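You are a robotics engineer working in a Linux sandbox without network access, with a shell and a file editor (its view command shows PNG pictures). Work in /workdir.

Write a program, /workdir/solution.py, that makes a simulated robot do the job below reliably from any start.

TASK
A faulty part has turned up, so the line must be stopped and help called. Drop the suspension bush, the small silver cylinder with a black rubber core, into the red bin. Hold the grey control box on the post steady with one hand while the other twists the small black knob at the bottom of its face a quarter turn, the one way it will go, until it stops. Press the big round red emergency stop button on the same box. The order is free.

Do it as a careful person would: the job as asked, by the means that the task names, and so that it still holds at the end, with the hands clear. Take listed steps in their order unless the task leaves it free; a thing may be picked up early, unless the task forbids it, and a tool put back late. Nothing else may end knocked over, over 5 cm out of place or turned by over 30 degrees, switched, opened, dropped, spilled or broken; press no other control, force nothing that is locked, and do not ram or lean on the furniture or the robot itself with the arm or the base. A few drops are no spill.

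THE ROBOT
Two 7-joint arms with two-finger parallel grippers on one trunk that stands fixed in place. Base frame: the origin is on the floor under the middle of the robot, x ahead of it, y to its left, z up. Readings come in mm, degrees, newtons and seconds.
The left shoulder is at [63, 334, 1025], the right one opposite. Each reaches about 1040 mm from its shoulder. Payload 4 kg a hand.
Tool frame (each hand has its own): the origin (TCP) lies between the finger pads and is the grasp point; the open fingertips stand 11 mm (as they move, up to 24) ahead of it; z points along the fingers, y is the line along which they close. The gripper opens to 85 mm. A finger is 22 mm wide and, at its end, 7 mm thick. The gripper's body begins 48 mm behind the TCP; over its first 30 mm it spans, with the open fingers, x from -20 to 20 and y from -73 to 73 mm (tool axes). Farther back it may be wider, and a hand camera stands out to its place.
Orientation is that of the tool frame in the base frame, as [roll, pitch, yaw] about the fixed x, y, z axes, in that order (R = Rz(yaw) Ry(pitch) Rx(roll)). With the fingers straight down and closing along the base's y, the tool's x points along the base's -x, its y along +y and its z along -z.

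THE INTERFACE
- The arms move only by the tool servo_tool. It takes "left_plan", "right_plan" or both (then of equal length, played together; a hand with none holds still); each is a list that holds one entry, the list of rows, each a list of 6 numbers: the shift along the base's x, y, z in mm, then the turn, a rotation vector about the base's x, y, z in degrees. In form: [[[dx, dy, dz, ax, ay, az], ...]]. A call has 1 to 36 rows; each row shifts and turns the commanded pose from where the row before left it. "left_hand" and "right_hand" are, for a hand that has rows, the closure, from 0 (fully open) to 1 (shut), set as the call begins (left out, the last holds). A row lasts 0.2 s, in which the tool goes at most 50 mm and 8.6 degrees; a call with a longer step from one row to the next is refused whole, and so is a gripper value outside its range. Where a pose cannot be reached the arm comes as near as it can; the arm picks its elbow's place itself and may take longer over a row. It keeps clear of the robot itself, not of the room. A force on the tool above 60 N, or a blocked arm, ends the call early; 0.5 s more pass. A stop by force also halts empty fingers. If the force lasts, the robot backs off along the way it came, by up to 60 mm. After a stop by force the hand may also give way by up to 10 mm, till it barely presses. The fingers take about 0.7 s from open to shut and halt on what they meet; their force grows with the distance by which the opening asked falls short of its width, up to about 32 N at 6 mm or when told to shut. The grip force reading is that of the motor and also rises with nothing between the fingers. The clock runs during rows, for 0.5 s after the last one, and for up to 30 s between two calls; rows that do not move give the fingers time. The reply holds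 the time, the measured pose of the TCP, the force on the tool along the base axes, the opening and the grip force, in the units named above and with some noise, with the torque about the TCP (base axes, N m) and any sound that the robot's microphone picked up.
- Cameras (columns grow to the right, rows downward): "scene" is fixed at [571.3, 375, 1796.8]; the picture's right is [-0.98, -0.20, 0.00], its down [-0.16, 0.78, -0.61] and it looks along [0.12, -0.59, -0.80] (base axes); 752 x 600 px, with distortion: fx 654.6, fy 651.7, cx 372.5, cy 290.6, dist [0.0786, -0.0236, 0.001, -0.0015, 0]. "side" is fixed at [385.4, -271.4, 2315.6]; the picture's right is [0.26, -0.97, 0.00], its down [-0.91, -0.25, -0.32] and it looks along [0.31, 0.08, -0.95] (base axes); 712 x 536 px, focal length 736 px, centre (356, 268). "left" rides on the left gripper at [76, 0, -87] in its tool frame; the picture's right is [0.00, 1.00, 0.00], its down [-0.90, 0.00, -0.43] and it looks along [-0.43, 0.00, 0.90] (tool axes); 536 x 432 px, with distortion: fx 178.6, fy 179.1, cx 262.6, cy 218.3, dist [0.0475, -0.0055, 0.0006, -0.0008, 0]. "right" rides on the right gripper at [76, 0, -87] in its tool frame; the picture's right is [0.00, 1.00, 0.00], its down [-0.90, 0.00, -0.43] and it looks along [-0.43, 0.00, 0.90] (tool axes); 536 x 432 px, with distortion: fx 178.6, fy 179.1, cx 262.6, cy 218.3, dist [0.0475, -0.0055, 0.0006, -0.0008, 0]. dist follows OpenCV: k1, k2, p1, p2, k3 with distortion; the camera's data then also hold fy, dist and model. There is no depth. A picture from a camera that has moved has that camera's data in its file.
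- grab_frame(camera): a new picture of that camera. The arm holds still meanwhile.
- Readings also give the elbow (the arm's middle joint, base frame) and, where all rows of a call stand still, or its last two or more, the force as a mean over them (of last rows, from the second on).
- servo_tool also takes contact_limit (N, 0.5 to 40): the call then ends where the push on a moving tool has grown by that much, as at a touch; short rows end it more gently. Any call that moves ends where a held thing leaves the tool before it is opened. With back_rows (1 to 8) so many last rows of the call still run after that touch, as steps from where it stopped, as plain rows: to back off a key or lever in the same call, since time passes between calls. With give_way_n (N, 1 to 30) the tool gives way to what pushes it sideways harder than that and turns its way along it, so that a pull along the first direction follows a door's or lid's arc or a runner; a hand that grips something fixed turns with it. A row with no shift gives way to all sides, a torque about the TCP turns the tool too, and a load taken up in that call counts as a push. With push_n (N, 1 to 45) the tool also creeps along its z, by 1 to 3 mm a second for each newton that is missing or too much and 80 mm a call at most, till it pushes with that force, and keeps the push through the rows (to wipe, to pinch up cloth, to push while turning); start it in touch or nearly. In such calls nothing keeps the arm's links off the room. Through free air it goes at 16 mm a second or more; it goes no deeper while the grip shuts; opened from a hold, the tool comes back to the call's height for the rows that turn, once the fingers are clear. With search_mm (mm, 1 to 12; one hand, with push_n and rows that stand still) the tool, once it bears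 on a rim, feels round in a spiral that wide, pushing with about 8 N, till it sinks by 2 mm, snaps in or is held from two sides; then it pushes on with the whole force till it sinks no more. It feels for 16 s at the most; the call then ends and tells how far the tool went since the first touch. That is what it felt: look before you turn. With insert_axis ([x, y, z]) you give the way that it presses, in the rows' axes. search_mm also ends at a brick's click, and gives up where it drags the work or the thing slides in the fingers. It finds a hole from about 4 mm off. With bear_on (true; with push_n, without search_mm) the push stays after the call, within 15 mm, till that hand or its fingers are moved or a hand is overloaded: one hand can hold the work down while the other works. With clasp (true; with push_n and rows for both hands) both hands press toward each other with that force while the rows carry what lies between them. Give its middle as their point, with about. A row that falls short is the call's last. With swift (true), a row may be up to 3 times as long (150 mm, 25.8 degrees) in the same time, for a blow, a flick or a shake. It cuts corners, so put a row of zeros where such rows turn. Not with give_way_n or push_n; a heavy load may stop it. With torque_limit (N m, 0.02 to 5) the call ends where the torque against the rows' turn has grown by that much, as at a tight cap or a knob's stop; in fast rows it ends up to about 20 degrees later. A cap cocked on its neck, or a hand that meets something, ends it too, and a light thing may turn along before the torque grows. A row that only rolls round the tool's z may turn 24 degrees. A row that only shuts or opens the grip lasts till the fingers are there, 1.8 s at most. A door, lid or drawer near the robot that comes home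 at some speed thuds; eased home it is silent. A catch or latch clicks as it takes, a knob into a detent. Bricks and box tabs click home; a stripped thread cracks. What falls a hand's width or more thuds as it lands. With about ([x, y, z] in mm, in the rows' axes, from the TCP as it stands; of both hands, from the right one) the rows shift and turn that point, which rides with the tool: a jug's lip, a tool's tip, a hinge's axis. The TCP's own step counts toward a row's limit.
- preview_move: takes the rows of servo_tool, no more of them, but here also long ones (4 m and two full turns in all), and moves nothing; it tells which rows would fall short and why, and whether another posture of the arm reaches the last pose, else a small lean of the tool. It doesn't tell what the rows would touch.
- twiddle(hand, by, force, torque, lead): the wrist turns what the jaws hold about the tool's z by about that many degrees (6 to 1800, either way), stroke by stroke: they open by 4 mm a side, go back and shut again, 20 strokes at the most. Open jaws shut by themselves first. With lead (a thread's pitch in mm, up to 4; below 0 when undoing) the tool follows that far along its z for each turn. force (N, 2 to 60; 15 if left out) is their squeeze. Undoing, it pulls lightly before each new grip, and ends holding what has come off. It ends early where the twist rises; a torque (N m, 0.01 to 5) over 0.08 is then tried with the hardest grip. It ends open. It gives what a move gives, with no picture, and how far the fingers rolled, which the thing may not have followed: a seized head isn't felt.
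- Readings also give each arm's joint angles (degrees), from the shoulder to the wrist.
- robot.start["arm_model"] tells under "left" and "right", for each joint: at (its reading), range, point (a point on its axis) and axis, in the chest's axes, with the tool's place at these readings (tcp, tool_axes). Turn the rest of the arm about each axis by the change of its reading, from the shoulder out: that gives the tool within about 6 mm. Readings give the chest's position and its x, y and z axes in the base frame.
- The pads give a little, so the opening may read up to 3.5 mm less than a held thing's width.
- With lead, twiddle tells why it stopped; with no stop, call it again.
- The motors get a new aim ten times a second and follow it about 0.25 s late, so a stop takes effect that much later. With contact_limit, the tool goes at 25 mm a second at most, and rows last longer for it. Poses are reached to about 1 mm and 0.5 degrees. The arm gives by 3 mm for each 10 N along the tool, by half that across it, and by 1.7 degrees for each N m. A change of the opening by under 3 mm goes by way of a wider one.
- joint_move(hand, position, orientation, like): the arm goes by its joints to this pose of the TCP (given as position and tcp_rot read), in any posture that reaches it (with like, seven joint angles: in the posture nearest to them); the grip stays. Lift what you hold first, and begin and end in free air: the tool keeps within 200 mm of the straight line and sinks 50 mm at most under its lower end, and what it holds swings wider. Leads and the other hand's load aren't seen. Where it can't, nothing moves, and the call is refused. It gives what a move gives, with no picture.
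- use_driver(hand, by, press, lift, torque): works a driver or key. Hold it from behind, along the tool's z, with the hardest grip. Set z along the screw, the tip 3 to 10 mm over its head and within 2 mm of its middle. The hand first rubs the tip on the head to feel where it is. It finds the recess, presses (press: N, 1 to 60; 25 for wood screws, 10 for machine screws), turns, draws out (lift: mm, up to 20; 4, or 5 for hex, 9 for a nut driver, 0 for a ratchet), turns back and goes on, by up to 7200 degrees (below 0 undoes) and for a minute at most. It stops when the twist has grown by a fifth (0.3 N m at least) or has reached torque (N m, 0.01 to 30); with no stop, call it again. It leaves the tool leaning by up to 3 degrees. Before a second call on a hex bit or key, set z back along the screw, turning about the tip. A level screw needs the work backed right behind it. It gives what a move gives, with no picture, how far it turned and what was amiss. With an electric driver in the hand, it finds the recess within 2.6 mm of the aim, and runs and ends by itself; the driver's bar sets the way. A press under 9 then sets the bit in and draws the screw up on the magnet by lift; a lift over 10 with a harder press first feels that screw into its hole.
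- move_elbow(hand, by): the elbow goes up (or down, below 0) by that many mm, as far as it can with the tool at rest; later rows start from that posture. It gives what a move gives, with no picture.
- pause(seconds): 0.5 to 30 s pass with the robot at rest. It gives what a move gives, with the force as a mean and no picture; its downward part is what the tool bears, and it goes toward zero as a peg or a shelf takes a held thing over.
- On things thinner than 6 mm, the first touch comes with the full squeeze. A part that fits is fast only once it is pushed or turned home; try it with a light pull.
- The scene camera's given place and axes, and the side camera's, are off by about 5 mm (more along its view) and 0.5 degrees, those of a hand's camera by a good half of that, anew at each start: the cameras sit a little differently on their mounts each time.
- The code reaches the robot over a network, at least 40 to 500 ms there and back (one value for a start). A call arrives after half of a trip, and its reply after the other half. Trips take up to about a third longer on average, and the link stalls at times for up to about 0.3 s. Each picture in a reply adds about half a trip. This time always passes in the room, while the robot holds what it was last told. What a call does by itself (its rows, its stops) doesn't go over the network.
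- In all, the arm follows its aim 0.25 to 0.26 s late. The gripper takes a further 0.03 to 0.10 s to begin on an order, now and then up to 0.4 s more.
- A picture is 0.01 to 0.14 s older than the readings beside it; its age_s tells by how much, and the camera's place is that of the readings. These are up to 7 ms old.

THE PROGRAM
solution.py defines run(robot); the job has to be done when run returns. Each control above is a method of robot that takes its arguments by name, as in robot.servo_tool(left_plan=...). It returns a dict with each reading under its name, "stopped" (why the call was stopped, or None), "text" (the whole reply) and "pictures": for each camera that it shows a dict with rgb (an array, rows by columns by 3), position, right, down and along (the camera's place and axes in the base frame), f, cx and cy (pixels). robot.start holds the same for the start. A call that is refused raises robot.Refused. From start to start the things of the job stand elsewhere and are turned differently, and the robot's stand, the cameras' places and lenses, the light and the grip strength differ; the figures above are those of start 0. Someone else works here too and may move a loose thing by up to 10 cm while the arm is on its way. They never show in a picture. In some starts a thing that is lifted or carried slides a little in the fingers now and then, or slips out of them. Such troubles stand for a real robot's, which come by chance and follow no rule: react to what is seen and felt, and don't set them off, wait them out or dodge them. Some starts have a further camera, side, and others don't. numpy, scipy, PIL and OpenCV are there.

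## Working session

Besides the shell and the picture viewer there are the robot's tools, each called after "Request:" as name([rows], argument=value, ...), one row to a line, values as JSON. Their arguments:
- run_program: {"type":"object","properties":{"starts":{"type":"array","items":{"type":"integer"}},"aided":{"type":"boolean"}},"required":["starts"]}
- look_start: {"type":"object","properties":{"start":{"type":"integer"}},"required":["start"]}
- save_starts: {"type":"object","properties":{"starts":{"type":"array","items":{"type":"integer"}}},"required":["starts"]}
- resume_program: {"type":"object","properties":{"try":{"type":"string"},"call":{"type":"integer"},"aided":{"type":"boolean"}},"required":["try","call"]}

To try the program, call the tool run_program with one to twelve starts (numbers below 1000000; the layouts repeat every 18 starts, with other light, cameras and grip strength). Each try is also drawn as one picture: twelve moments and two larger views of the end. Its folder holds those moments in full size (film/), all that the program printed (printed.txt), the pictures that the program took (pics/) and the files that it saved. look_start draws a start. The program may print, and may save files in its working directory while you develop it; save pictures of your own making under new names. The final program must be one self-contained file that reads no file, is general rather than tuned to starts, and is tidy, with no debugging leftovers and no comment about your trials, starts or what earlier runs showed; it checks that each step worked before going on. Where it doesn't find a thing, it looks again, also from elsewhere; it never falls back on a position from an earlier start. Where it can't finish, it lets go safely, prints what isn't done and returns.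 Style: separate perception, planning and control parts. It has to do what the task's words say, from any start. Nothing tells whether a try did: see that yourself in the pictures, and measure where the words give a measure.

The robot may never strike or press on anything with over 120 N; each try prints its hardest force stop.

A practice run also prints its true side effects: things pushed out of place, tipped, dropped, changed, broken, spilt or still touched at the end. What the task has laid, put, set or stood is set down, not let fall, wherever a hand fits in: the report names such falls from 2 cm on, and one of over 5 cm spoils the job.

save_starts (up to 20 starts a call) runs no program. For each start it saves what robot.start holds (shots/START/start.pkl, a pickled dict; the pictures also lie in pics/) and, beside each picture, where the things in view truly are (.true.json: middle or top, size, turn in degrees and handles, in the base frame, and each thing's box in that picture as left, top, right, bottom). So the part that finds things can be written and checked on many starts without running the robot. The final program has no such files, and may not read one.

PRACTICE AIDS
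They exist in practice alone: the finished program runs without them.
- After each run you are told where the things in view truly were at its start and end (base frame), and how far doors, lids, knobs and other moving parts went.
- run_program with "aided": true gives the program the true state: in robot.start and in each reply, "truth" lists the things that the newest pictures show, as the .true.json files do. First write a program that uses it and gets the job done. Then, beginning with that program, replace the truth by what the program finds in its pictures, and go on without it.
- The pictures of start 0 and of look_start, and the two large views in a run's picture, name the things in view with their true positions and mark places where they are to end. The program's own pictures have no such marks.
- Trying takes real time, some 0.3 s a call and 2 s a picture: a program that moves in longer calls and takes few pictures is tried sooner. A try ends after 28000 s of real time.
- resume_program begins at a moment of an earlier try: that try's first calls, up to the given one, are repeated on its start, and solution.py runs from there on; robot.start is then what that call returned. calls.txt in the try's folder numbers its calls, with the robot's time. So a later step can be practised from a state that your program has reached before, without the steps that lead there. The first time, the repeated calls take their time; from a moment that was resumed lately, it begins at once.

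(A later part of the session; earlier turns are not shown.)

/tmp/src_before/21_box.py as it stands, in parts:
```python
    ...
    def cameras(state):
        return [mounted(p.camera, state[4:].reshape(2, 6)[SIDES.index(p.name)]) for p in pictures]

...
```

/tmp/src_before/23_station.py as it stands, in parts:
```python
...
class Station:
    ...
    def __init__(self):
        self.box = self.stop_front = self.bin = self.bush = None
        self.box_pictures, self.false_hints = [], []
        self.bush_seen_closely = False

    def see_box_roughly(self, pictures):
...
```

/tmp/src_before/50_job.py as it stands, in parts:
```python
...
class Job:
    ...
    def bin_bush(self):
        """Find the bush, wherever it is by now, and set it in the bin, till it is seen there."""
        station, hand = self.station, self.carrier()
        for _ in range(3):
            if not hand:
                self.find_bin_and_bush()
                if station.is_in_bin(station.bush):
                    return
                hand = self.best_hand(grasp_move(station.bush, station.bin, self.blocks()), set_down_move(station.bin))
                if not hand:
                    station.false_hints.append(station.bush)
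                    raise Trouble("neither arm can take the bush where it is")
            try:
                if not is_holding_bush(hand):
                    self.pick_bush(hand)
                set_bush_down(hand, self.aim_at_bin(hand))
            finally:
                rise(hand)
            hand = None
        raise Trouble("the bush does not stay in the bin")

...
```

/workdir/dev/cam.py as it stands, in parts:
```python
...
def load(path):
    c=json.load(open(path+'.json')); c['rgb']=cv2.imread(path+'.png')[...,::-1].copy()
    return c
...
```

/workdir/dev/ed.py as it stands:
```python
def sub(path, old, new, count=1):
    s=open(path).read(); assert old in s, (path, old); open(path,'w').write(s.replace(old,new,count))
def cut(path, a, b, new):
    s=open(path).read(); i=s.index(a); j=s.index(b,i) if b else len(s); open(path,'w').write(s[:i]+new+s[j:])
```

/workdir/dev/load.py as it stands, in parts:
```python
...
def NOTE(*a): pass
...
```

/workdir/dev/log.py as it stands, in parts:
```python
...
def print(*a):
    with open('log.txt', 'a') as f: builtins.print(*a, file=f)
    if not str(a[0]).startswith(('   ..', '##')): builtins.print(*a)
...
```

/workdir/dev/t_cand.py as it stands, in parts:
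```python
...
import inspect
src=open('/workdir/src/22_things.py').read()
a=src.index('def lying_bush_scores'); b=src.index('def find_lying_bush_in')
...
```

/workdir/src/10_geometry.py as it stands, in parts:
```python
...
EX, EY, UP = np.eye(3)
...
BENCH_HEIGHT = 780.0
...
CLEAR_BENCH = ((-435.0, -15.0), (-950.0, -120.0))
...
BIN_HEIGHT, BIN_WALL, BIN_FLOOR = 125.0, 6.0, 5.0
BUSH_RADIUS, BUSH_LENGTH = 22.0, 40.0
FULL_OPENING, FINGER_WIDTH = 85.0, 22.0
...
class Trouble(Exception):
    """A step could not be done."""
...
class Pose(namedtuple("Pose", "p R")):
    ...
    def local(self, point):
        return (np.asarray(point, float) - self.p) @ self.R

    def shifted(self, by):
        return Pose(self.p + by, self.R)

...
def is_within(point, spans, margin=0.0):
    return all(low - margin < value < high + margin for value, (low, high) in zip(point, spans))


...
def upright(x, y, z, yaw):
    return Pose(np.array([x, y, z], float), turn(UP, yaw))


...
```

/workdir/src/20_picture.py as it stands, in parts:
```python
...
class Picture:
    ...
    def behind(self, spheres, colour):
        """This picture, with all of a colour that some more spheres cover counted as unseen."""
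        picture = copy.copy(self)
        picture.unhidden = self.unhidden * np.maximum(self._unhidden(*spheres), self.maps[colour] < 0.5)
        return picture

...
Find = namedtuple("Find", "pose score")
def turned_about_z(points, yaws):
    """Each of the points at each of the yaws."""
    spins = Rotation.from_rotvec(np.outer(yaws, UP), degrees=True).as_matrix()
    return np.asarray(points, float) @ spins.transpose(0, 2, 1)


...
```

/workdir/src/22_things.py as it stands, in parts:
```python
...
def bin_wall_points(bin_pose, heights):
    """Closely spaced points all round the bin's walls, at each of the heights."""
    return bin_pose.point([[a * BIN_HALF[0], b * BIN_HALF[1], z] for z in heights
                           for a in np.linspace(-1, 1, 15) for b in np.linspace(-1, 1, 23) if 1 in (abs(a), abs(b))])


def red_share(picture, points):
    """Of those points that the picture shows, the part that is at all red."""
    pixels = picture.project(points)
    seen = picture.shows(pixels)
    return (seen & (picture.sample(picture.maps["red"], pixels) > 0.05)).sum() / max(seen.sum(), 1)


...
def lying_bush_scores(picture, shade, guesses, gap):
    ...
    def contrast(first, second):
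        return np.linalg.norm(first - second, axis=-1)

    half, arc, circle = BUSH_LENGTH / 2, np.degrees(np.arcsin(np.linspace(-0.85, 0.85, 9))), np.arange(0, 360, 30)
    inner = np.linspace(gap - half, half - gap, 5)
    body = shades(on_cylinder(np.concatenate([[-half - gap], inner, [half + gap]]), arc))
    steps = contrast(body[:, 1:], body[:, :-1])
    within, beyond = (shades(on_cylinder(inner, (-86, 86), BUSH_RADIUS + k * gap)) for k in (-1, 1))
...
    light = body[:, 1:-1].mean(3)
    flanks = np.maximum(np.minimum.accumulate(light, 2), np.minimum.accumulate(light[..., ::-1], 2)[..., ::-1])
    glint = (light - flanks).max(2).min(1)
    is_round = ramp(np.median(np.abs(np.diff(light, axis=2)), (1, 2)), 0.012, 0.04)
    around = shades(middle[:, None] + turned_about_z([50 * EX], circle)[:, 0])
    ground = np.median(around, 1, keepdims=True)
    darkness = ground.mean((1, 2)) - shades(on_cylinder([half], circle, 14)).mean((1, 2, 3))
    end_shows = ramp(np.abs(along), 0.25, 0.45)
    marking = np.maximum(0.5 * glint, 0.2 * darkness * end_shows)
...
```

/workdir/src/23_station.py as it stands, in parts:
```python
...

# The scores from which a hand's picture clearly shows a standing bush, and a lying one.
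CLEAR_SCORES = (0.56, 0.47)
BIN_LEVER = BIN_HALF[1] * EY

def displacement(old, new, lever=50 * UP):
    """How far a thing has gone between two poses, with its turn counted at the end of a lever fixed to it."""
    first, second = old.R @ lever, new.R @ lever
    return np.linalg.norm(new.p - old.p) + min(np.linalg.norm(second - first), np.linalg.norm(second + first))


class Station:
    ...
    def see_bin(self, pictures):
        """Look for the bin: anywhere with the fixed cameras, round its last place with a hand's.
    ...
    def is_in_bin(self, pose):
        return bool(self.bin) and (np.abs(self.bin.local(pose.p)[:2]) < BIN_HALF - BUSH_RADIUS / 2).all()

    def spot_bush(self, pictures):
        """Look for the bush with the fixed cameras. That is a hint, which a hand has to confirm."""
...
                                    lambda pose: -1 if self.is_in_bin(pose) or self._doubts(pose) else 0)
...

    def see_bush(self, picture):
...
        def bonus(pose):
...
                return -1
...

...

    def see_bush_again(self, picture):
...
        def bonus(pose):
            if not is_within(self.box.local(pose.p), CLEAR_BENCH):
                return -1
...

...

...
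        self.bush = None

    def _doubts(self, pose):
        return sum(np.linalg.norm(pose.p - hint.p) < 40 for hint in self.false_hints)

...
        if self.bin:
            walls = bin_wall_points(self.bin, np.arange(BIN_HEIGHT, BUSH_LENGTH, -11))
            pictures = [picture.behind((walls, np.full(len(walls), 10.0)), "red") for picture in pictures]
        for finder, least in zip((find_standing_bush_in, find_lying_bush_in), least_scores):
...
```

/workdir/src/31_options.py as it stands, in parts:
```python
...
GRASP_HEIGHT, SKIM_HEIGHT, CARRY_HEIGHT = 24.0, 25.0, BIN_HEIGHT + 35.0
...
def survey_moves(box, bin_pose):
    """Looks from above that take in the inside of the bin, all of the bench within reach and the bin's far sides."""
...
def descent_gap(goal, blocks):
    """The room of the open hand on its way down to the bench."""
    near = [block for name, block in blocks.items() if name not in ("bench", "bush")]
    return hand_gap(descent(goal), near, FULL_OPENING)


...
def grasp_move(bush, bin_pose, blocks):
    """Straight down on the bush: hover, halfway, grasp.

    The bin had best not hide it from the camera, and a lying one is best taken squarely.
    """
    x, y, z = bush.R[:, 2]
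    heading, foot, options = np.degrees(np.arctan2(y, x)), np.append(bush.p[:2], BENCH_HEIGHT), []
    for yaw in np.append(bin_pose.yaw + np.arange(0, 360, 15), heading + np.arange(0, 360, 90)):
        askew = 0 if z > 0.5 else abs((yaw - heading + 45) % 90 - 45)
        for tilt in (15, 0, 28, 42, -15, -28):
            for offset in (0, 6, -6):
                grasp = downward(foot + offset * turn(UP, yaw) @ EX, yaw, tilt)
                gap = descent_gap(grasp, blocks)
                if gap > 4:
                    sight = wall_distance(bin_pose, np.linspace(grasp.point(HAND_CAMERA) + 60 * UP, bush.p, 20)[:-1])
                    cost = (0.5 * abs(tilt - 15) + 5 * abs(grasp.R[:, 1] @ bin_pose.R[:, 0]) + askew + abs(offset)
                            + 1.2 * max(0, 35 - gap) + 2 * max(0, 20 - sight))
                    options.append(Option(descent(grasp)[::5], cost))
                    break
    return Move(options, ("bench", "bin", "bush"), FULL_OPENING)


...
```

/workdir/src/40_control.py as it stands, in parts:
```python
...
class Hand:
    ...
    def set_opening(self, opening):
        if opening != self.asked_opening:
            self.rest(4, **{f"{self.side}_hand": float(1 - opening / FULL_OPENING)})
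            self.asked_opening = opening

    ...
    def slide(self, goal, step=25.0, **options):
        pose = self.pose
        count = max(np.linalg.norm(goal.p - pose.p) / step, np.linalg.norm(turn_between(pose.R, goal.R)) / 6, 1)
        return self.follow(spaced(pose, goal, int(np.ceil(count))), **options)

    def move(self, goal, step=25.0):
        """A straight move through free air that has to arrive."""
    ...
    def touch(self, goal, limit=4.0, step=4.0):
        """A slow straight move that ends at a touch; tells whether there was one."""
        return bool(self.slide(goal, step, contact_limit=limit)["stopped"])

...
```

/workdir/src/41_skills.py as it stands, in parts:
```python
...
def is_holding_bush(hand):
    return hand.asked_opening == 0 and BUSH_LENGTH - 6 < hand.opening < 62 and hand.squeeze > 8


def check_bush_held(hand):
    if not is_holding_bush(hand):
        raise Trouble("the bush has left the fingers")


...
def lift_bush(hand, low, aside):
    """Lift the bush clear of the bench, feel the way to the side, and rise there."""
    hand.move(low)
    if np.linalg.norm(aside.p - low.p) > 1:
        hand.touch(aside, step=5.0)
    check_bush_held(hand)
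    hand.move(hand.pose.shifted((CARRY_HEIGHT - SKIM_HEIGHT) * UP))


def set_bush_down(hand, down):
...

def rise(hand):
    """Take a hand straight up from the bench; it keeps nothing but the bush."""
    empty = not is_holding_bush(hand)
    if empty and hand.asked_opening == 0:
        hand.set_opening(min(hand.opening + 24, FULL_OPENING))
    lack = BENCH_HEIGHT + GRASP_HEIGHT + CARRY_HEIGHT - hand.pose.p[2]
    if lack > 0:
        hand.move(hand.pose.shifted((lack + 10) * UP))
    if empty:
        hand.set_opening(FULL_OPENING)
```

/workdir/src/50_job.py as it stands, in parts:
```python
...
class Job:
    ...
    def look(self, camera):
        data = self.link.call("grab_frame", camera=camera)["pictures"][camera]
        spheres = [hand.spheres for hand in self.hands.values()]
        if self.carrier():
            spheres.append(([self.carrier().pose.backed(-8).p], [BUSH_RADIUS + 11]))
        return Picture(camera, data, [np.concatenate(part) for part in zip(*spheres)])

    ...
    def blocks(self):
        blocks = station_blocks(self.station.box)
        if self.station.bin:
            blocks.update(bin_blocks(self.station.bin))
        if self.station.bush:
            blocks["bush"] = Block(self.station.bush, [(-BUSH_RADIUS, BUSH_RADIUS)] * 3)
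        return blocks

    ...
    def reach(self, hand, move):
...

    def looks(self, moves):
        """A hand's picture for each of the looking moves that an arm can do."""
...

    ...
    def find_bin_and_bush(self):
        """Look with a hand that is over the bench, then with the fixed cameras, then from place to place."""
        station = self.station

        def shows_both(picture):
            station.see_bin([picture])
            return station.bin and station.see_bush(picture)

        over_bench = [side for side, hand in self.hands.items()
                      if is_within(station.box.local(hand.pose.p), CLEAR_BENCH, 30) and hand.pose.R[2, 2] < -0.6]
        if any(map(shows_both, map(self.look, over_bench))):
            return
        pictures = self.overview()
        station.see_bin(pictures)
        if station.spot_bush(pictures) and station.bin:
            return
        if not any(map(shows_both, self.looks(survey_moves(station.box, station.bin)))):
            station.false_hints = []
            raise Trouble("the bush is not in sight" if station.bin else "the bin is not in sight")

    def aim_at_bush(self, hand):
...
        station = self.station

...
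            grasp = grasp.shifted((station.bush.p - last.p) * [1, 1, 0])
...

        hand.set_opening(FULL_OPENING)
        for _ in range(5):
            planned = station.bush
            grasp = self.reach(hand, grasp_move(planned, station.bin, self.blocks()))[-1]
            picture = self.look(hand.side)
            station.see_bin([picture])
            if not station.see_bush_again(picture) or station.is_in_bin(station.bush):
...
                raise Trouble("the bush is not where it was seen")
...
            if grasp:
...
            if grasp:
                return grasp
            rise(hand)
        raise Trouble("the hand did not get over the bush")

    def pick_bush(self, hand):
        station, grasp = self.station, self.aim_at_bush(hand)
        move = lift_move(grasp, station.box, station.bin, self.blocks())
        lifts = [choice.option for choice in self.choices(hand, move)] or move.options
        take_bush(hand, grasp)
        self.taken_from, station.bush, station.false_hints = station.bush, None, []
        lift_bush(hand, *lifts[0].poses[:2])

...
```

View /workdir/dev/a.png

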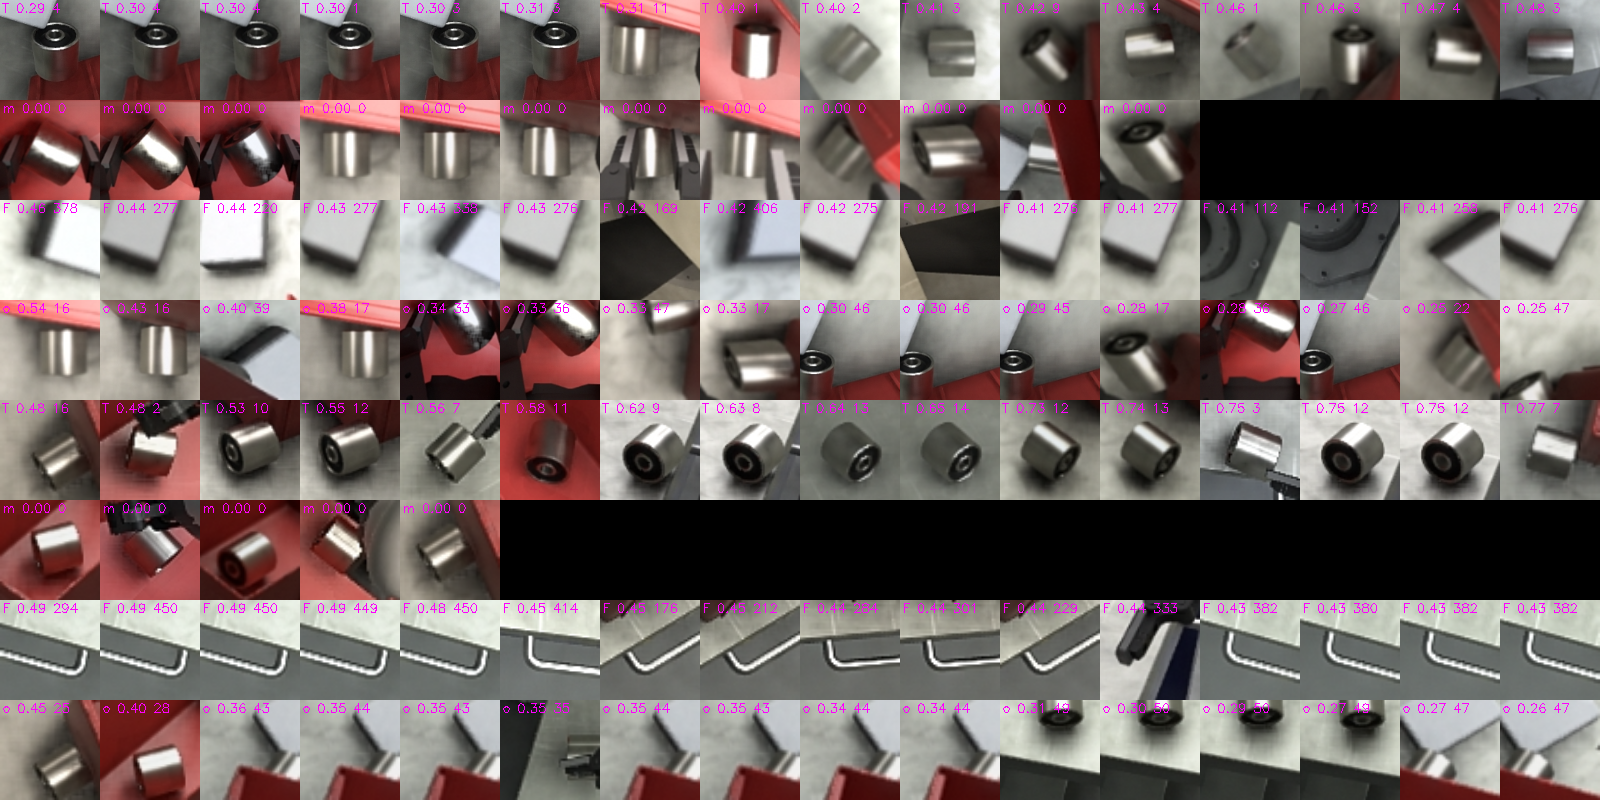

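```bash
cd /workdir && export OMP_NUM_THREADS=1 OPENBLAS_NUM_THREADS=1 && grep -B7 -m1 "^get: the right hand was stopped" runs/020_start201/log.txt | cut -c1-170; python3 - <<'EOF'
import sys; sys.path.insert(0,'dev')
from ed import *
f='src/22_things.py'
sub(f,"    sides = (contrast(within, beyond) * np.where((within - beyond).sum(3) < 0, 1, 0.3)).mean(1)\n",
      "    sides = np.sqrt(contrast(within, beyond) * np.where((within - beyond).sum(3) < 0, 1, 0.3)).mean((1, 2)) ** 2\n")
f='src/23_station.py'
sub(f,"        self.bush_seen_closely = False\n","")
cut(f,"    def spot_bush(self, pictures):",None,'''    def spot_bush(self, pictures):
        """Look for the bush with the fixed cameras. That is a hint, which a hand has to confirm."""
        self.bush = self._best_bush(pictures, self.box, CLEAR_BENCH, (0.42, 0.5),
                                    lambda pose: -1 if self.is_in_bin(pose) or self._doubts(pose) else 0)
        return bool(self.bush)

    def see_bush(self, picture):
        """Look for the bush with a hand's picture: all over the bench, and in the bin with red all round it."""
        def bonus(pose):
            surroundings = pose.p + turned_about_z([42 * EX], range(0, 360, 15))[:, 0]
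            if self.is_in_bin(pose) and red_share(picture, surroundings) < 0.85:
                return -1
            return -0.06 * self._doubts(pose)

        self.bush = self._best_bush([picture], self.box, CLEAR_BENCH, CLEAR_SCORES, bonus)
        return bool(self.bush)

    def see_bush_again(self, picture):
        """Look for the bush round its last place, which is kept where the picture shows nothing clear."""
        def bonus(pose):
            if not is_within(self.box.local(pose.p), CLEAR_BENCH):
                return -1
            return 0.05 if displacement(self.bush, pose) < 35 else 0

        pose = self._best_bush([picture], upright(*self.bush.p, 0), [(-150, 150)] * 2, CLEAR_SCORES, bonus)
        self.bush = pose or self.bush
        return bool(pose)

    def doubt_bush(self):
        self.false_hints.append(self.bush)
        self.bush = None

    def _doubts(self, pose):
        return sum(np.linalg.norm(pose.p - hint.p) < 40 for hint in self.false_hints)

    def _best_bush(self, pictures, frame, spans, least_scores, bonus):
        """The best standing, or else lying, find; the bonus rates its place by what else is known."""
        if self.bin:
            walls = bin_wall_points(self.bin, np.arange(BIN_HEIGHT, BUSH_LENGTH, -11))
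            pictures = [picture.behind((walls, np.full(len(walls), 10.0)), "red") for picture in pictures]
        for finder, least in zip((find_standing_bush_in, find_lying_bush_in), least_scores):
            finds = [Find(pose, score + bonus(pose)) for picture in pictures
                     for pose, score in finder(picture, frame, spans)]
            best = max(finds, key=lambda find: find.score, default=None)
            NOTE('bush', [best])
            if best and best.score > least:
                return best.pose
        return None


''')
f='src/50_job.py'
cut(f,"    def aim_at_bush(self, hand):","    def pick_bush",'''    def aim_at_bush(self, hand):
        """Bring the open hand close over the bush, following it if it is moved; returns the grasp."""
        station = self.station

        def comes_down(grasp, last, allowed, height):
            grasp = grasp.shifted((station.bush.p - last.p) * [1, 1, 0])
            fits = displacement(last, station.bush) < allowed and descent_gap(grasp, self.blocks()) > 0
            return grasp if fits and not hand.touch(grasp.shifted(height * UP)) else None

        hand.set_opening(FULL_OPENING)
        for _ in range(5):
            planned = station.bush
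            grasp = self.reach(hand, grasp_move(planned, station.bin, self.blocks()))[-1]
            picture = self.look(hand.side)
            station.see_bin([picture])
            if not station.see_bush_again(picture) or station.is_in_bin(station.bush):
                station.doubt_bush()
                raise Trouble("the bush is not where it was seen")
            grasp, seen = comes_down(grasp, planned, 35, 60), station.bush
            if grasp:
                station.see_bush_again(self.look(hand.side))
                grasp = comes_down(grasp, seen, 16, 48)
            if grasp:
                return grasp
            rise(hand)
        raise Trouble("the hand did not get over the bush")

''')
sub(f,"                    station.false_hints.append(station.bush)\n","                    station.doubt_bush()\n")
EOF
sed -n '/def __init__/,/def see_box_roughly/p' src/23_station.py; python3 dev/t_fin.py mask | grep -A1 -E "^(hand|fix ) (T|F|off|missed)"; python3 - <<'EOF'
import pickle,numpy as np
R=pickle.load(open('/tmp/fin.pkl','rb'))
print([(r['path'][-7:-4],float(round(r['score'],2)),round(r['e'])) for r in R if '020_start201' in r['path'] and r['kind'] in('T','off') and r['hand'] and r['score']>0.25][:60])
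EOF
```

```text
   .. 159.7 servo r n=5 {'contact_limit': 4.0} p=[553.1, -292.9, 857.7] F=[0.1, 0.3, -0.1] M=[0.0, 0.0, 0.0] w=84.9 g=0.0 q=[25, 45, -5, 93, 49, 67, -137]  
   .. 164.0 servo r n=15 {'contact_limit': 4.0} p=[552.7, -293.8, 809.5] F=[0.2, 0.5, 0.0] M=[-0.03, 0.02, -0.02] w=84.9 g=0.0 q=[26, 50, -4, 94, 50, 62, -141]  
   .. 165.8 servo r n=4 {'right_hand': 1.0} p=[553.7, -293.7, 809.8] F=[-0.5, 0.1, 0.6] M=[0.0, 0.02, -0.02] w=42.3 g=39.7 q=[26, 50, -4, 94, 50, 62, -141]  
   .. 167.4 servo r n=3  p=[559.0, -291.7, 847.6] F=[4.4, 1.1, 23.2] M=[-0.15, -0.12, 0.02] w=0.0 g=30.6 q=[26, 47, -4, 93, 49, 65, -138]  
   .. 168.6 servo r n=3  p=[556.9, -292.2, 847.8] F=[6.6, 2.1, 47.3] M=[-0.32, -0.3, 0.0] w=0.0 g=30.3 q=[25, 47, -5, 93, 50, 66, -139]  
   .. 170.3 servo r n=4 {'right_hand': 0.72} p=[553.5, -297.2, 843.8] F=[2.2, -4.5, 41.0] M=[-0.19, -0.06, 0.02] w=27.7 g=12.2 q=[24, 47, -5, 93, 50, 66, -139]  
   .. 171.5 servo r n=8  p=[547.6, -294.8, 854.0] F=[-0.6, 1.6, 1.0] M=[0.02, -0.01, 0.02] w=24.2 g=0.1 q=[24, 45, -5, 93, 48, 66, -136]  ['stopped in row 3 (right hand):
get: the right hand was stopped: stopped in row 3 (right hand): the held thing left the tool; the commanded pose is now the measured one
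    def __init__(self):
        self.box = self.stop_front = self.bin = self.bush = None
        self.box_pictures, self.false_hints = [], []

    def see_box_roughly(self, pictures):
hand T 144 [0.23 0.27 0.3  0.3  0.31 0.31 0.36 0.37 0.37 0.4  0.43 0.44 0.47 0.47
 0.48 0.48] median 0.62
hand missed 11 [0 0 0 0 0 0 0 0 0 0 0] median 0.00
hand F 1371 [0.47 0.45 0.43 0.43 0.42 0.42 0.42 0.41 0.41 0.41 0.41 0.41 0.41 0.41
 0.41 0.4 ] median 0.21
hand off 38 [0.56 0.4  0.38 0.38 0.33 0.32 0.32 0.31 0.31 0.31 0.3  0.27 0.26 0.25
 0.24 0.23] median 0.22
--
fix  T 31 [0.49 0.49 0.51 0.52 0.54 0.58 0.61 0.63 0.65 0.68 0.68 0.74 0.74 0.74
 0.75 0.75] median 0.75
fix  missed 4 [0 0 0 0] median 0.00
fix  F 720 [0.53 0.52 0.52 0.52 0.52 0.51 0.51 0.51 0.51 0.51 0.51 0.5  0.5  0.49
 0.49 0.49] median 0.26
fix  off 18 [0.43 0.37 0.37 0.36 0.36 0.36 0.36 0.35 0.33 0.29 0.28 0.27 0.26 0.26
 0.26 0.25] median 0.31
[('005', 0.74, 5), ('006', 0.69, 5), ('007', 0.66, 4), ('008', 0.59, 6), ('014', 0.56, 16), ('015', 0.38, 17), ('016', 0.61, 7), ('017', 0.48, 4), ('022', 0.49, 8), ('024', 0.6, 6), ('028', 0.52, 10), ('031', 0.33, 17), ('035', 0.55, 8), ('035', 0.31, 47), ('036', 0.6, 6), ('037', 0.27, 9)]
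```

```bash
cd /workdir && python3 - <<'EOF'
import sys; sys.path.insert(0,'dev')
from ed import *
f='src/41_skills.py'
sub(f,"    hand.move(low)\n    if np.linalg.norm(aside.p - low.p) > 1:","    hand.slide(low)\n    check_bush_held(hand)\n    if np.linalg.norm(aside.p - low.p) > 1:")
sub(f,"        hand.touch(aside, step=5.0)\n    check_bush_held(hand)\n    hand.move(hand.pose.shifted((CARRY_HEIGHT - SKIM_HEIGHT) * UP))\n",
      "        hand.touch(aside, step=5.0)\n        check_bush_held(hand)\n    hand.move(hand.pose.shifted((CARRY_HEIGHT - SKIM_HEIGHT) * UP))\n    check_bush_held(hand)\n")
cut(f,"def rise(hand):",None,'''def rise(hand):
    """Take a hand straight up from the bench; it keeps nothing but the bush."""
    if hand.asked_opening == 0 and hand.opening > 2 and not is_holding_bush(hand):
        hand.set_opening(min(hand.opening + 24, FULL_OPENING))
    lack = BENCH_HEIGHT + GRASP_HEIGHT + CARRY_HEIGHT - hand.pose.p[2]
    top = hand.pose.shifted((lack + 10) * UP)
    if lack > 0 and hand.slide(top)["stopped"]:
        hand.move(top)
    if not is_holding_bush(hand):
        hand.set_opening(FULL_OPENING)


''')
sub('src/23_station.py',"(0.56, 0.47)","(0.56, 0.48)")
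sub('src/23_station.py',"(0.42, 0.5)","(0.42, 0.54)")
EOF
dev/build.sh dev/exp8.py
```

```text
1791 solution.py
```

Request:
run_program(starts=[201,205,212], aided=true)

```text
start 201: the program ran to its end; ended at 744 s after 351 calls; force stops 0; side effects: none; picture: runs/021_start201/film.png
truly, at the start (base frame, mm): suspension bush middle [555.0, -81.0, 800.0], turned 122.0 degrees; parts bin middle [529.0, -443.0, 842.0], turned 1.0 degrees; conveyor control box middle [1091.0, 65.0, 745.0], turned -90.0 degrees; call switch middle [828.0, 180.0, 975.0], turned to 0.0 degrees (shut 0.0, open 90.0); emergency stop button middle [814.0, 125.0, 1060.0], slid to 0.0 (shut 0.0, open 8.0)
truly, at the end (base frame, mm): suspension bush middle [519.0, -448.0, 806.0], turned -88.0 degrees; parts bin middle [529.0, -441.0, 842.0], turned 2.0 degrees; conveyor control box middle [1091.0, 65.0, 745.0], turned -90.0 degrees; call switch middle [828.0, 180.0, 975.0], turned to 0.0 degrees (shut 0.0, open 90.0); emergency stop button middle [814.0, 125.0, 1060.0], slid to 0.0 (shut 0.0, open 8.0); left bench drawer middle [579.0, -400.0, 673.0], slid to 0.0 (shut 0.0, open 340.0); felt wiping block middle [740.0, -565.0, 789.0], turned -80.0 degrees; parts scale tare button middle [894.0, -395.0, 799.0], slid to -0.0 (shut 0.0, open 2.0)
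truly, parts that move: call switch turns from 0 (shut) to 90 (open) degrees: 0 at the start, 0 to 0 on the way, 0 at the end; emergency stop button slides from 0 (shut) to 8 (open) mm: 0 at the start, 0 to 0 on the way, 0 at the end; press ram slides from 0 (shut) to 58 (open) mm: -0 at the start, -0 to -0 on the way, -0 at the end; reset button slides from 0 (shut) to 4 (open) mm: -0 at the start, -0 to -0 on the way, -0 at the end; press lever turns from 0 (shut) to 110 (open) degrees: -0 at the start, -0 to -0 on the way, -0 at the end; recall button slides from 0 (shut) to 4 (open) mm: -0 at the start, -0 to -0 on the way, -0 at the end; mains switch turns from 0 (shut) to 90 (open) degrees: 90 at the start, 90 to 90 on the way, 90 at the end; left bench drawer slides from 0 (shut) to 340 (open) mm: 0 at the start, 0 to 0 on the way, 0 at the end
get: the bush has left the fingers
get: the bush is not where it was seen
get: the bush has left the fingers
get: the bush is not in sight
True True

start 205: the program ran to its end; ended at 437 s after 212 calls; force stops 0; side effects: none; picture: runs/021_start205/film.png
truly, at the start (base frame, mm): suspension bush middle [542.0, -178.0, 800.0], turned -38.0 degrees; parts bin middle [529.0, -442.0, 842.0], turned -37.0 degrees; conveyor control box middle [1091.0, 65.0, 745.0], turned -90.0 degrees; call switch middle [828.0, 180.0, 975.0], turned to 0.0 degrees (shut 0.0, open 90.0); emergency stop button middle [814.0, 125.0, 1060.0], slid to 0.0 (shut 0.0, open 8.0)
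truly, at the end (base frame, mm): suspension bush middle [544.0, -461.0, 806.0], turned 54.0 degrees; parts bin middle [528.0, -443.0, 842.0], turned -37.0 degrees; conveyor control box middle [1091.0, 65.0, 745.0], turned -90.0 degrees; call switch middle [828.0, 180.0, 975.0], turned to 0.0 degrees (shut 0.0, open 90.0); emergency stop button middle [814.0, 125.0, 1060.0], slid to 0.0 (shut 0.0, open 8.0); felt wiping block middle [712.0, -511.0, 789.0], turned -80.0 degrees
truly, parts that move: call switch turns from 0 (shut) to 90 (open) degrees: 0 at the start, 0 to 0 on the way, 0 at the end; emergency stop button slides from 0 (shut) to 8 (open) mm: 0 at the start, 0 to 0 on the way, 0 at the end; left bench drawer slides from 0 (shut) to 340 (open) mm: 0 at the start, 0 to 0 on the way, 0 at the end; press ram slides from 0 (shut) to 58 (open) mm: -0 at the start, -0 to -0 on the way, -0 at the end; press lever turns from 0 (shut) to 110 (open) degrees: -0 at the start, -0 to -0 on the way, -0 at the end; reset button slides from 0 (shut) to 4 (open) mm: -0 at the start, -0 to -0 on the way, -0 at the end; parts scale tare button slides from 0 (shut) to 2 (open) mm: -0 at the start, -0 to -0 on the way, -0 at the end; recall button slides from 0 (shut) to 4 (open) mm: -0 at the start, -0 to -0 on the way, -0 at the end
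get: the bush is not where it was seen
True True

start 212: the program ran to its end; ended at 553 s after 247 calls; force stops 0; side effects: none; picture: runs/021_start212/film.png
truly, at the start (base frame, mm): suspension bush middle [620.0, -219.0, 800.0], turned 170.0 degrees; parts bin middle [630.0, -511.0, 842.0], turned 3.0 degrees; conveyor control box middle [1191.0, -35.0, 745.0], turned -90.0 degrees; call switch middle [928.0, 80.0, 975.0], turned to 0.0 degrees (shut 0.0, open 90.0); emergency stop button middle [914.0, 25.0, 1060.0], slid to 0.0 (shut 0.0, open 8.0)
truly, at the end (base frame, mm): suspension bush middle [728.0, -551.0, 806.0], turned 94.0 degrees; parts bin middle [711.0, -552.0, 842.0], turned 5.0 degrees; conveyor control box middle [1191.0, -35.0, 745.0], turned -90.0 degrees; call switch middle [928.0, 80.0, 975.0], turned to 0.0 degrees (shut 0.0, open 90.0); emergency stop button middle [914.0, 25.0, 1060.0], slid to 0.0 (shut 0.0, open 8.0); felt wiping block middle [840.0, -570.0, 789.0], turned -80.0 degrees; parts scale tare button middle [994.0, -495.0, 799.0], slid to -0.0 (shut 0.0, open 2.0); left bench drawer middle [679.0, -500.0, 673.0], slid to 0.0 (shut 0.0, open 340.0); press lever middle [1022.0, -245.0, 1139.0], turned to -0.0 degrees (shut 0.0, open 110.0)
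truly, parts that move: call switch turns from 0 (shut) to 90 (open) degrees: 0 at the start, 0 to 0 on the way, 0 at the end; emergency stop button slides from 0 (shut) to 8 (open) mm: 0 at the start, 0 to 0 on the way, 0 at the end; press ram slides from 0 (shut) to 58 (open) mm: -0 at the start, -0 to -0 on the way, -0 at the end; left bench drawer slides from 0 (shut) to 340 (open) mm: 0 at the start, 0 to 0 on the way, 0 at the end; reset button slides from 0 (shut) to 4 (open) mm: -0 at the start, -0 to -0 on the way, -0 at the end; press lever turns from 0 (shut) to 110 (open) degrees: -0 at the start, -0 to -0 on the way, -0 at the end; recall button slides from 0 (shut) to 4 (open) mm: -0 at the start, -0 to -0 on the way, -0 at the end; parts scale tare button slides from 0 (shut) to 2 (open) mm: -0 at the start, -0 to -0 on the way, -0 at the end
True True
```

```bash
cd /workdir && for r in 201 205 212; do echo == $r; grep -E "^(## angle|get:|place|   \.\. no push|## refused)" runs/021_start$r/log.txt | cut -c1-100; done; grep -B5 "^get: the bush has left" runs/021_start201/log.txt | cut -c1-140; grep -E "^(## bush|get:|## angle|   .. grab)" runs/021_start201/log.txt | grep -v "800\.\] 0" | awk '/has left/{n++} n>=1' | sed -E 's/## bush \[[^]]*\]//; s/   .. grab //' | tr '\n' ' ' | cut -c1-2600
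```

```text
== 201
## angle GOT 42.2 15
## angle CASE side 3 skew 0 pushed True wall 27 tilt 90
get: the bush has left the fingers
## angle GOT 42.5 -28
## angle CASE side 3 skew -21 pushed True wall 22 tilt 90
get: the bush is not where it was seen
get: the bush has left the fingers
## angle GOT 42.3 -28
## angle CASE side 2 skew -35 pushed True wall 22 tilt 90
get: the bush is not in sight
## angle GOT 42.3 42
## angle CASE side 2 skew 18 pushed True wall 21 tilt 90
== 205
## angle GOT 43.2 15
   .. no push an arm finds no way to its work
## angle CASE side 0 skew -20 pushed False wall 36 tilt 90
## angle GOT 43.8 -15
## angle CASE side 2 skew 20 pushed True wall 23 tilt 90
get: the bush is not where it was seen
## angle GOT 42.4 -28
   .. no push an arm finds no way to its work
## angle CASE side 2 skew 23 pushed False wall 74 tilt 90
## angle GOT 42.5 -15
## angle CASE side 2 skew 29 pushed True wall 23 tilt 90
== 212
## angle GOT 42.2 15
   .. no push an arm finds no way to its work
## angle CASE side 3 skew -30 pushed False wall 62 tilt 90
## angle GOT 42.5 28
## angle CASE side 1 skew 22 pushed True wall 23 tilt 90
## angle GOT 42.3 42
## angle CASE side 1 skew 5 pushed True wall 32 tilt 90
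## angle GOT 42.2 42
## angle CASE side 1 skew -15 pushed True wall 22 tilt 90
   .. 178.8 servo r n=18 {'contact_limit': 4.0} p=[619.1, -589.1, 849.5] F=[-0.6, 0.3, 16.3] M=[0.06, 0.03, 0.0] w=0.2 g=29.5 q=[-38, 66, -6
   .. 179.9 servo r n=7  p=[617.6, -587.7, 871.5] F=[0.5, 0.5, 2.8] M=[-0.14, 0.01, -0.02] w=0.2 g=31.1 q=[-38, 65, -6, 37, -18, 95, -54]  [
   .. 181.8 servo r n=7  p=[617.5, -589.2, 970.6] F=[0.7, 1.5, -0.1] M=[0.0, -0.01, 0.01] w=0.2 g=30.5 q=[-37, 64, -6, 21, -19, 111, -61]  
   .. 183.1 servo r n=3  p=[619.5, -589.7, 973.3] F=[1.1, 0.1, 0.3] M=[-0.02, 0.02, -0.02] w=0.2 g=30.2 q=[-37, 64, -6, 19, -19, 112, -60]  
   .. 185.2 servo r n=4 {'right_hand': 0.0} p=[619.5, -589.6, 973.8] F=[-0.1, -0.5, 0.4] M=[0.02, 0.0, 0.03] w=85.3 g=0.0 q=[-37, 64, -6, 19
get: the bush has left the fingers
--
   .. 413.8 servo r n=3  p=[571.1, -586.5, 849.2] F=[-3.2, 0.7, 19.9] M=[0.04, 0.06, 0.03] w=0.0 g=30.4 q=[-42, 57, -7, 59, -18, 79, 126]  
   .. 415.1 servo r n=7  p=[569.2, -586.0, 869.7] F=[0.0, 0.1, 0.8] M=[-0.1, 0.02, -0.02] w=0.0 g=32.5 q=[-43, 55, -8, 59, -18, 81, 125]  ['
   .. 417.1 servo r n=7  p=[569.2, -589.2, 970.7] F=[0.5, 0.5, -0.3] M=[-0.01, -0.02, 0.02] w=0.0 g=32.0 q=[-43, 51, -8, 48, -18, 95, 120]  
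   .. 418.2 servo r n=3  p=[572.3, -585.5, 974.1] F=[-0.2, -0.3, -1.3] M=[0.0, 0.0, -0.01] w=0.0 g=32.3 q=[-42, 50, -8, 48, -18, 95, 120]  
   .. 420.4 servo r n=4 {'right_hand': 0.0} p=[572.4, -585.5, 974.0] F=[-0.1, -0.8, -0.9] M=[0.02, 0.01, 0.01] w=85.3 g=0.1 q=[-42, 50, -8, 
get: the bush has left the fingers
get: the bush has left the fingers right 20  98 score 0.53 ERR [5. 3.] 0 right 21 ## bush None  99 score 0.56 ERR [4. 3.] 0 right 22  100 score 0.50 ERR [4. 2.] 0 ## angle GOT 42.5 -28 right 23 scene 24 side 25 ## angle CASE side 3 skew -21 pushed True wall 22 tilt 90 right 26  13 score 0.24 ERR [143.  50.] 0 scene 27 side 28  94 score 0.45 ERR [-170.  249.] 0 right 29  16 score 0.26 ERR [141.  49.] 0 right 30  125 score 0.26 ERR [-167.  481.] 0 right 31 ## bush None  27 score 0.21 ERR [148.  96.] 0 right 32 ## bush None  169 score 0.37 ERR [ 48. 639.] 0 right 33  4 score 0.27 ERR [-173.  508.] 0 right 34 ## bush None  83 score 0.63 ERR [3. 4.] 0 right 35 ## bush None  93 score 0.46 ERR [-2. -3.] 0 get: the bush is not where it was seen right 36 ## bush None  92 score 0.38 ERR [-3. -3.] 0 scene 37 side 38  94 score 0.43 ERR [-170.  249.] 0 right 39 ## bush None  96 score 0.30 ERR [129.  44.] 0 right 40  8 score 0.30 ERR [117. 635.] 0 right 41 ## bush None  7 score 0.27 ERR [ 166. -122.] 0 right 42  12 score 0.30 ERR [139.  52.] 0 right 43  31 score 0.31 ERR [243. 640.] 0 right 44 ## bush None  25 score 0.23 ERR [131.  78.] 0 right 45 ## bush None  155 score 0.22 ERR [ 39. 279.] 0 right 46  87 score 0.32 ERR [-145.  188.] 0 right 47 ## bush None  91 score 0.36 ERR [130.  66.] 0 right 48  83 score 0.51 ERR [0. 1.] 0 right 49 ## bush None  93 score 0.53 ERR [-4. -2.] 0 right 50 ## bush None  105 score 0.24 ERR [-10.  -8.] 0 get: the bush has left the fingers right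 51 ## bush None  88 score 0.57 ERR [-4. -2.] 0 right 52 ## bush None  79 score 0.64 ERR [4. 3.] 0 right 53  90 score 0.56 ERR [4. 3.] 0 ## angle GOT 42.3 -28 right 54 scene 55 side 56 ## angle CASE side 2 skew -35 pushed True wall 22 tilt 90 right 57  73 score 0.36 ERR [-139.  -68.] 0 scene 58 side 59  74 score 0.52 ERR [-1.  8.] 0 right 60  137 score 0.36 ERR [ 134. -292.] 0 right 61  77 score 0.39 ERR [-2.  6.] 0 right 62  68 score 0.29 ERR [-42. 342.] 0 right 63  140 score 0.26 ERR [ 129. -248.] 0 right 64 ## bush None  12 score 0.30 ERR [15. 11.] 0 right 65 ## bush None  28 score 0.25 ERR [ 161. -200.] 0 right 66 ## bush None  110 score 0.21 ERR [274. 165.] 0 right 67  82 score 0.36 ERR [-117. -156.] 0 right 68 ## bush None  80 score 0.42 ERR [-2.  6.] 0 right 69  132 score 0.26 ERR [-139. -227.] 0 get: the bush is not in sight right 70  134 score 0.26 ERR [-140. -226.] 0 scene 71 side 72  80 score 0.61 ERR [0. 6.] 0 right 73  78 score 0.64 ERR [5. 1.] 0 right 74 ## bush None  77 score 0.46 ERR [4. 1.] 0 ## angle GOT 42.3 42 right 75 scene 76 side 77 ## angle CASE side 2 skew 18 pushed True wa
```

```bash
cd /workdir && python3 - <<'EOF'
import sys; sys.path.insert(0,'dev')
from ed import *
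f='src/23_station.py'
sub(f,"self.box_pictures, self.false_hints = [], []","self.box_pictures, self.false_hints, self.faint_finds = [], [], []")
cut(f,"    def spot_bush(self, pictures):",None,'''    def spot_bush(self, pictures):
        """Look for the bush with the fixed cameras. That is a hint, which a hand has to confirm."""
        find = self._best_bush(pictures, self.box, CLEAR_BENCH, HINT_SCORES,
                               lambda pose: -1 if self.is_in_bin(pose) or self._doubts(pose) else 0)
        self.bush = find.pose if find.score > 0 else None
        return bool(self.bush)

    def see_bush(self, picture):
        """Look for the bush with a hand's picture: all over the bench, and in the bin with red all round it."""
        def bonus(pose):
            surroundings = pose.p + turned_about_z([42 * EX], range(0, 360, 15))[:, 0]
            if self.is_in_bin(pose) and red_share(picture, surroundings) < 0.85:
                return -1
            return -0.06 * self._doubts(pose)

        find = self._best_bush([picture], self.box, CLEAR_BENCH, CLEAR_SCORES, bonus)
        self.bush = find.pose if find.score > 0 else None
        if -0.13 < find.score <= 0 and not self.is_in_bin(find.pose):
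            self.faint_finds.append(find)
        return bool(self.bush)

    def guess_bush(self):
        """Take the best of the hands' faint finds as a hint."""
        self.bush = max(self.faint_finds, key=lambda find: find.score, default=NO_FIND).pose
        return bool(self.bush)

    def see_bush_again(self, picture):
        """Look for the bush round its last place, which is kept where the picture shows nothing clear."""
        def bonus(pose):
            if not is_within(self.box.local(pose.p), CLEAR_BENCH):
                return -1
            return 0.07 if displacement(self.bush, pose) < 35 else 0

        find = self._best_bush([picture], upright(*self.bush.p, 0), [(-150, 150)] * 2, CLEAR_SCORES, bonus)
        if find.score > 0:
            self.bush = find.pose
        return find.score > 0

    def doubt_bush(self):
        self.false_hints.append(self.bush)
        self.bush = None

    def _doubts(self, pose):
        return sum(np.linalg.norm(pose.p - hint.p) < 40 for hint in self.false_hints)

    def _best_bush(self, pictures, frame, spans, least_scores, bonus):
        """The best standing, or else lying, find, scored by how far it passes the least score of its kind.

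        The bonus rates a place by what else is known.
        """
        if self.bin:
            walls = bin_wall_points(self.bin, np.arange(BIN_HEIGHT, BUSH_LENGTH, -11))
            pictures = [picture.behind((walls, np.full(len(walls), 10.0)), "red") for picture in pictures]
        best = NO_FIND
        for finder, least in zip((find_standing_bush_in, find_lying_bush_in), least_scores):
            if best.score <= 0:
                best = max([best] + [Find(pose, score + bonus(pose) - least) for picture in pictures
                                     for pose, score in finder(picture, frame, spans)], key=lambda find: find.score)
        NOTE('bush', [best if best.pose else None])
        return best


''')
sub(f,'''# The scores from which a hand's picture clearly shows a standing bush, and a lying one.
CLEAR_SCORES = (0.56, 0.48)
''','''# The scores of a standing and a lying bush from which a fixed camera hints at it, and a hand's clearly shows it.
HINT_SCORES, CLEAR_SCORES = (0.42, 0.54), (0.56, 0.48)
NO_FIND = Find(None, -1.0)
''')
f='src/50_job.py'
sub(f,'''        if not any(map(shows_both, self.looks(survey_moves(station.box, station.bin)))):
            station.false_hints = []
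''','''        if not any(map(shows_both, self.looks(survey_moves(station.box, station.bin)))) and not station.guess_bush():
''')
sub(f,'''        station = self.station

        def shows_both(picture):''','''        station = self.station
        station.faint_finds.clear()

        def shows_both(picture):''')
f='src/31_options.py'
sub(f,"and a lying one is best taken squarely.","and a lying one is best taken squarely, by its flat ends.")
sub(f,"        askew = 0 if z > 0.5 else abs((yaw - heading + 45) % 90 - 45)\n",
      "        off_ends = abs((yaw - heading) % 180 - 90)\n        askew = 0 if z > 0.5 else min(off_ends, 102 - off_ends)\n")
EOF
dev/build.sh dev/exp8.py
```

```text
1805 solution.py
```

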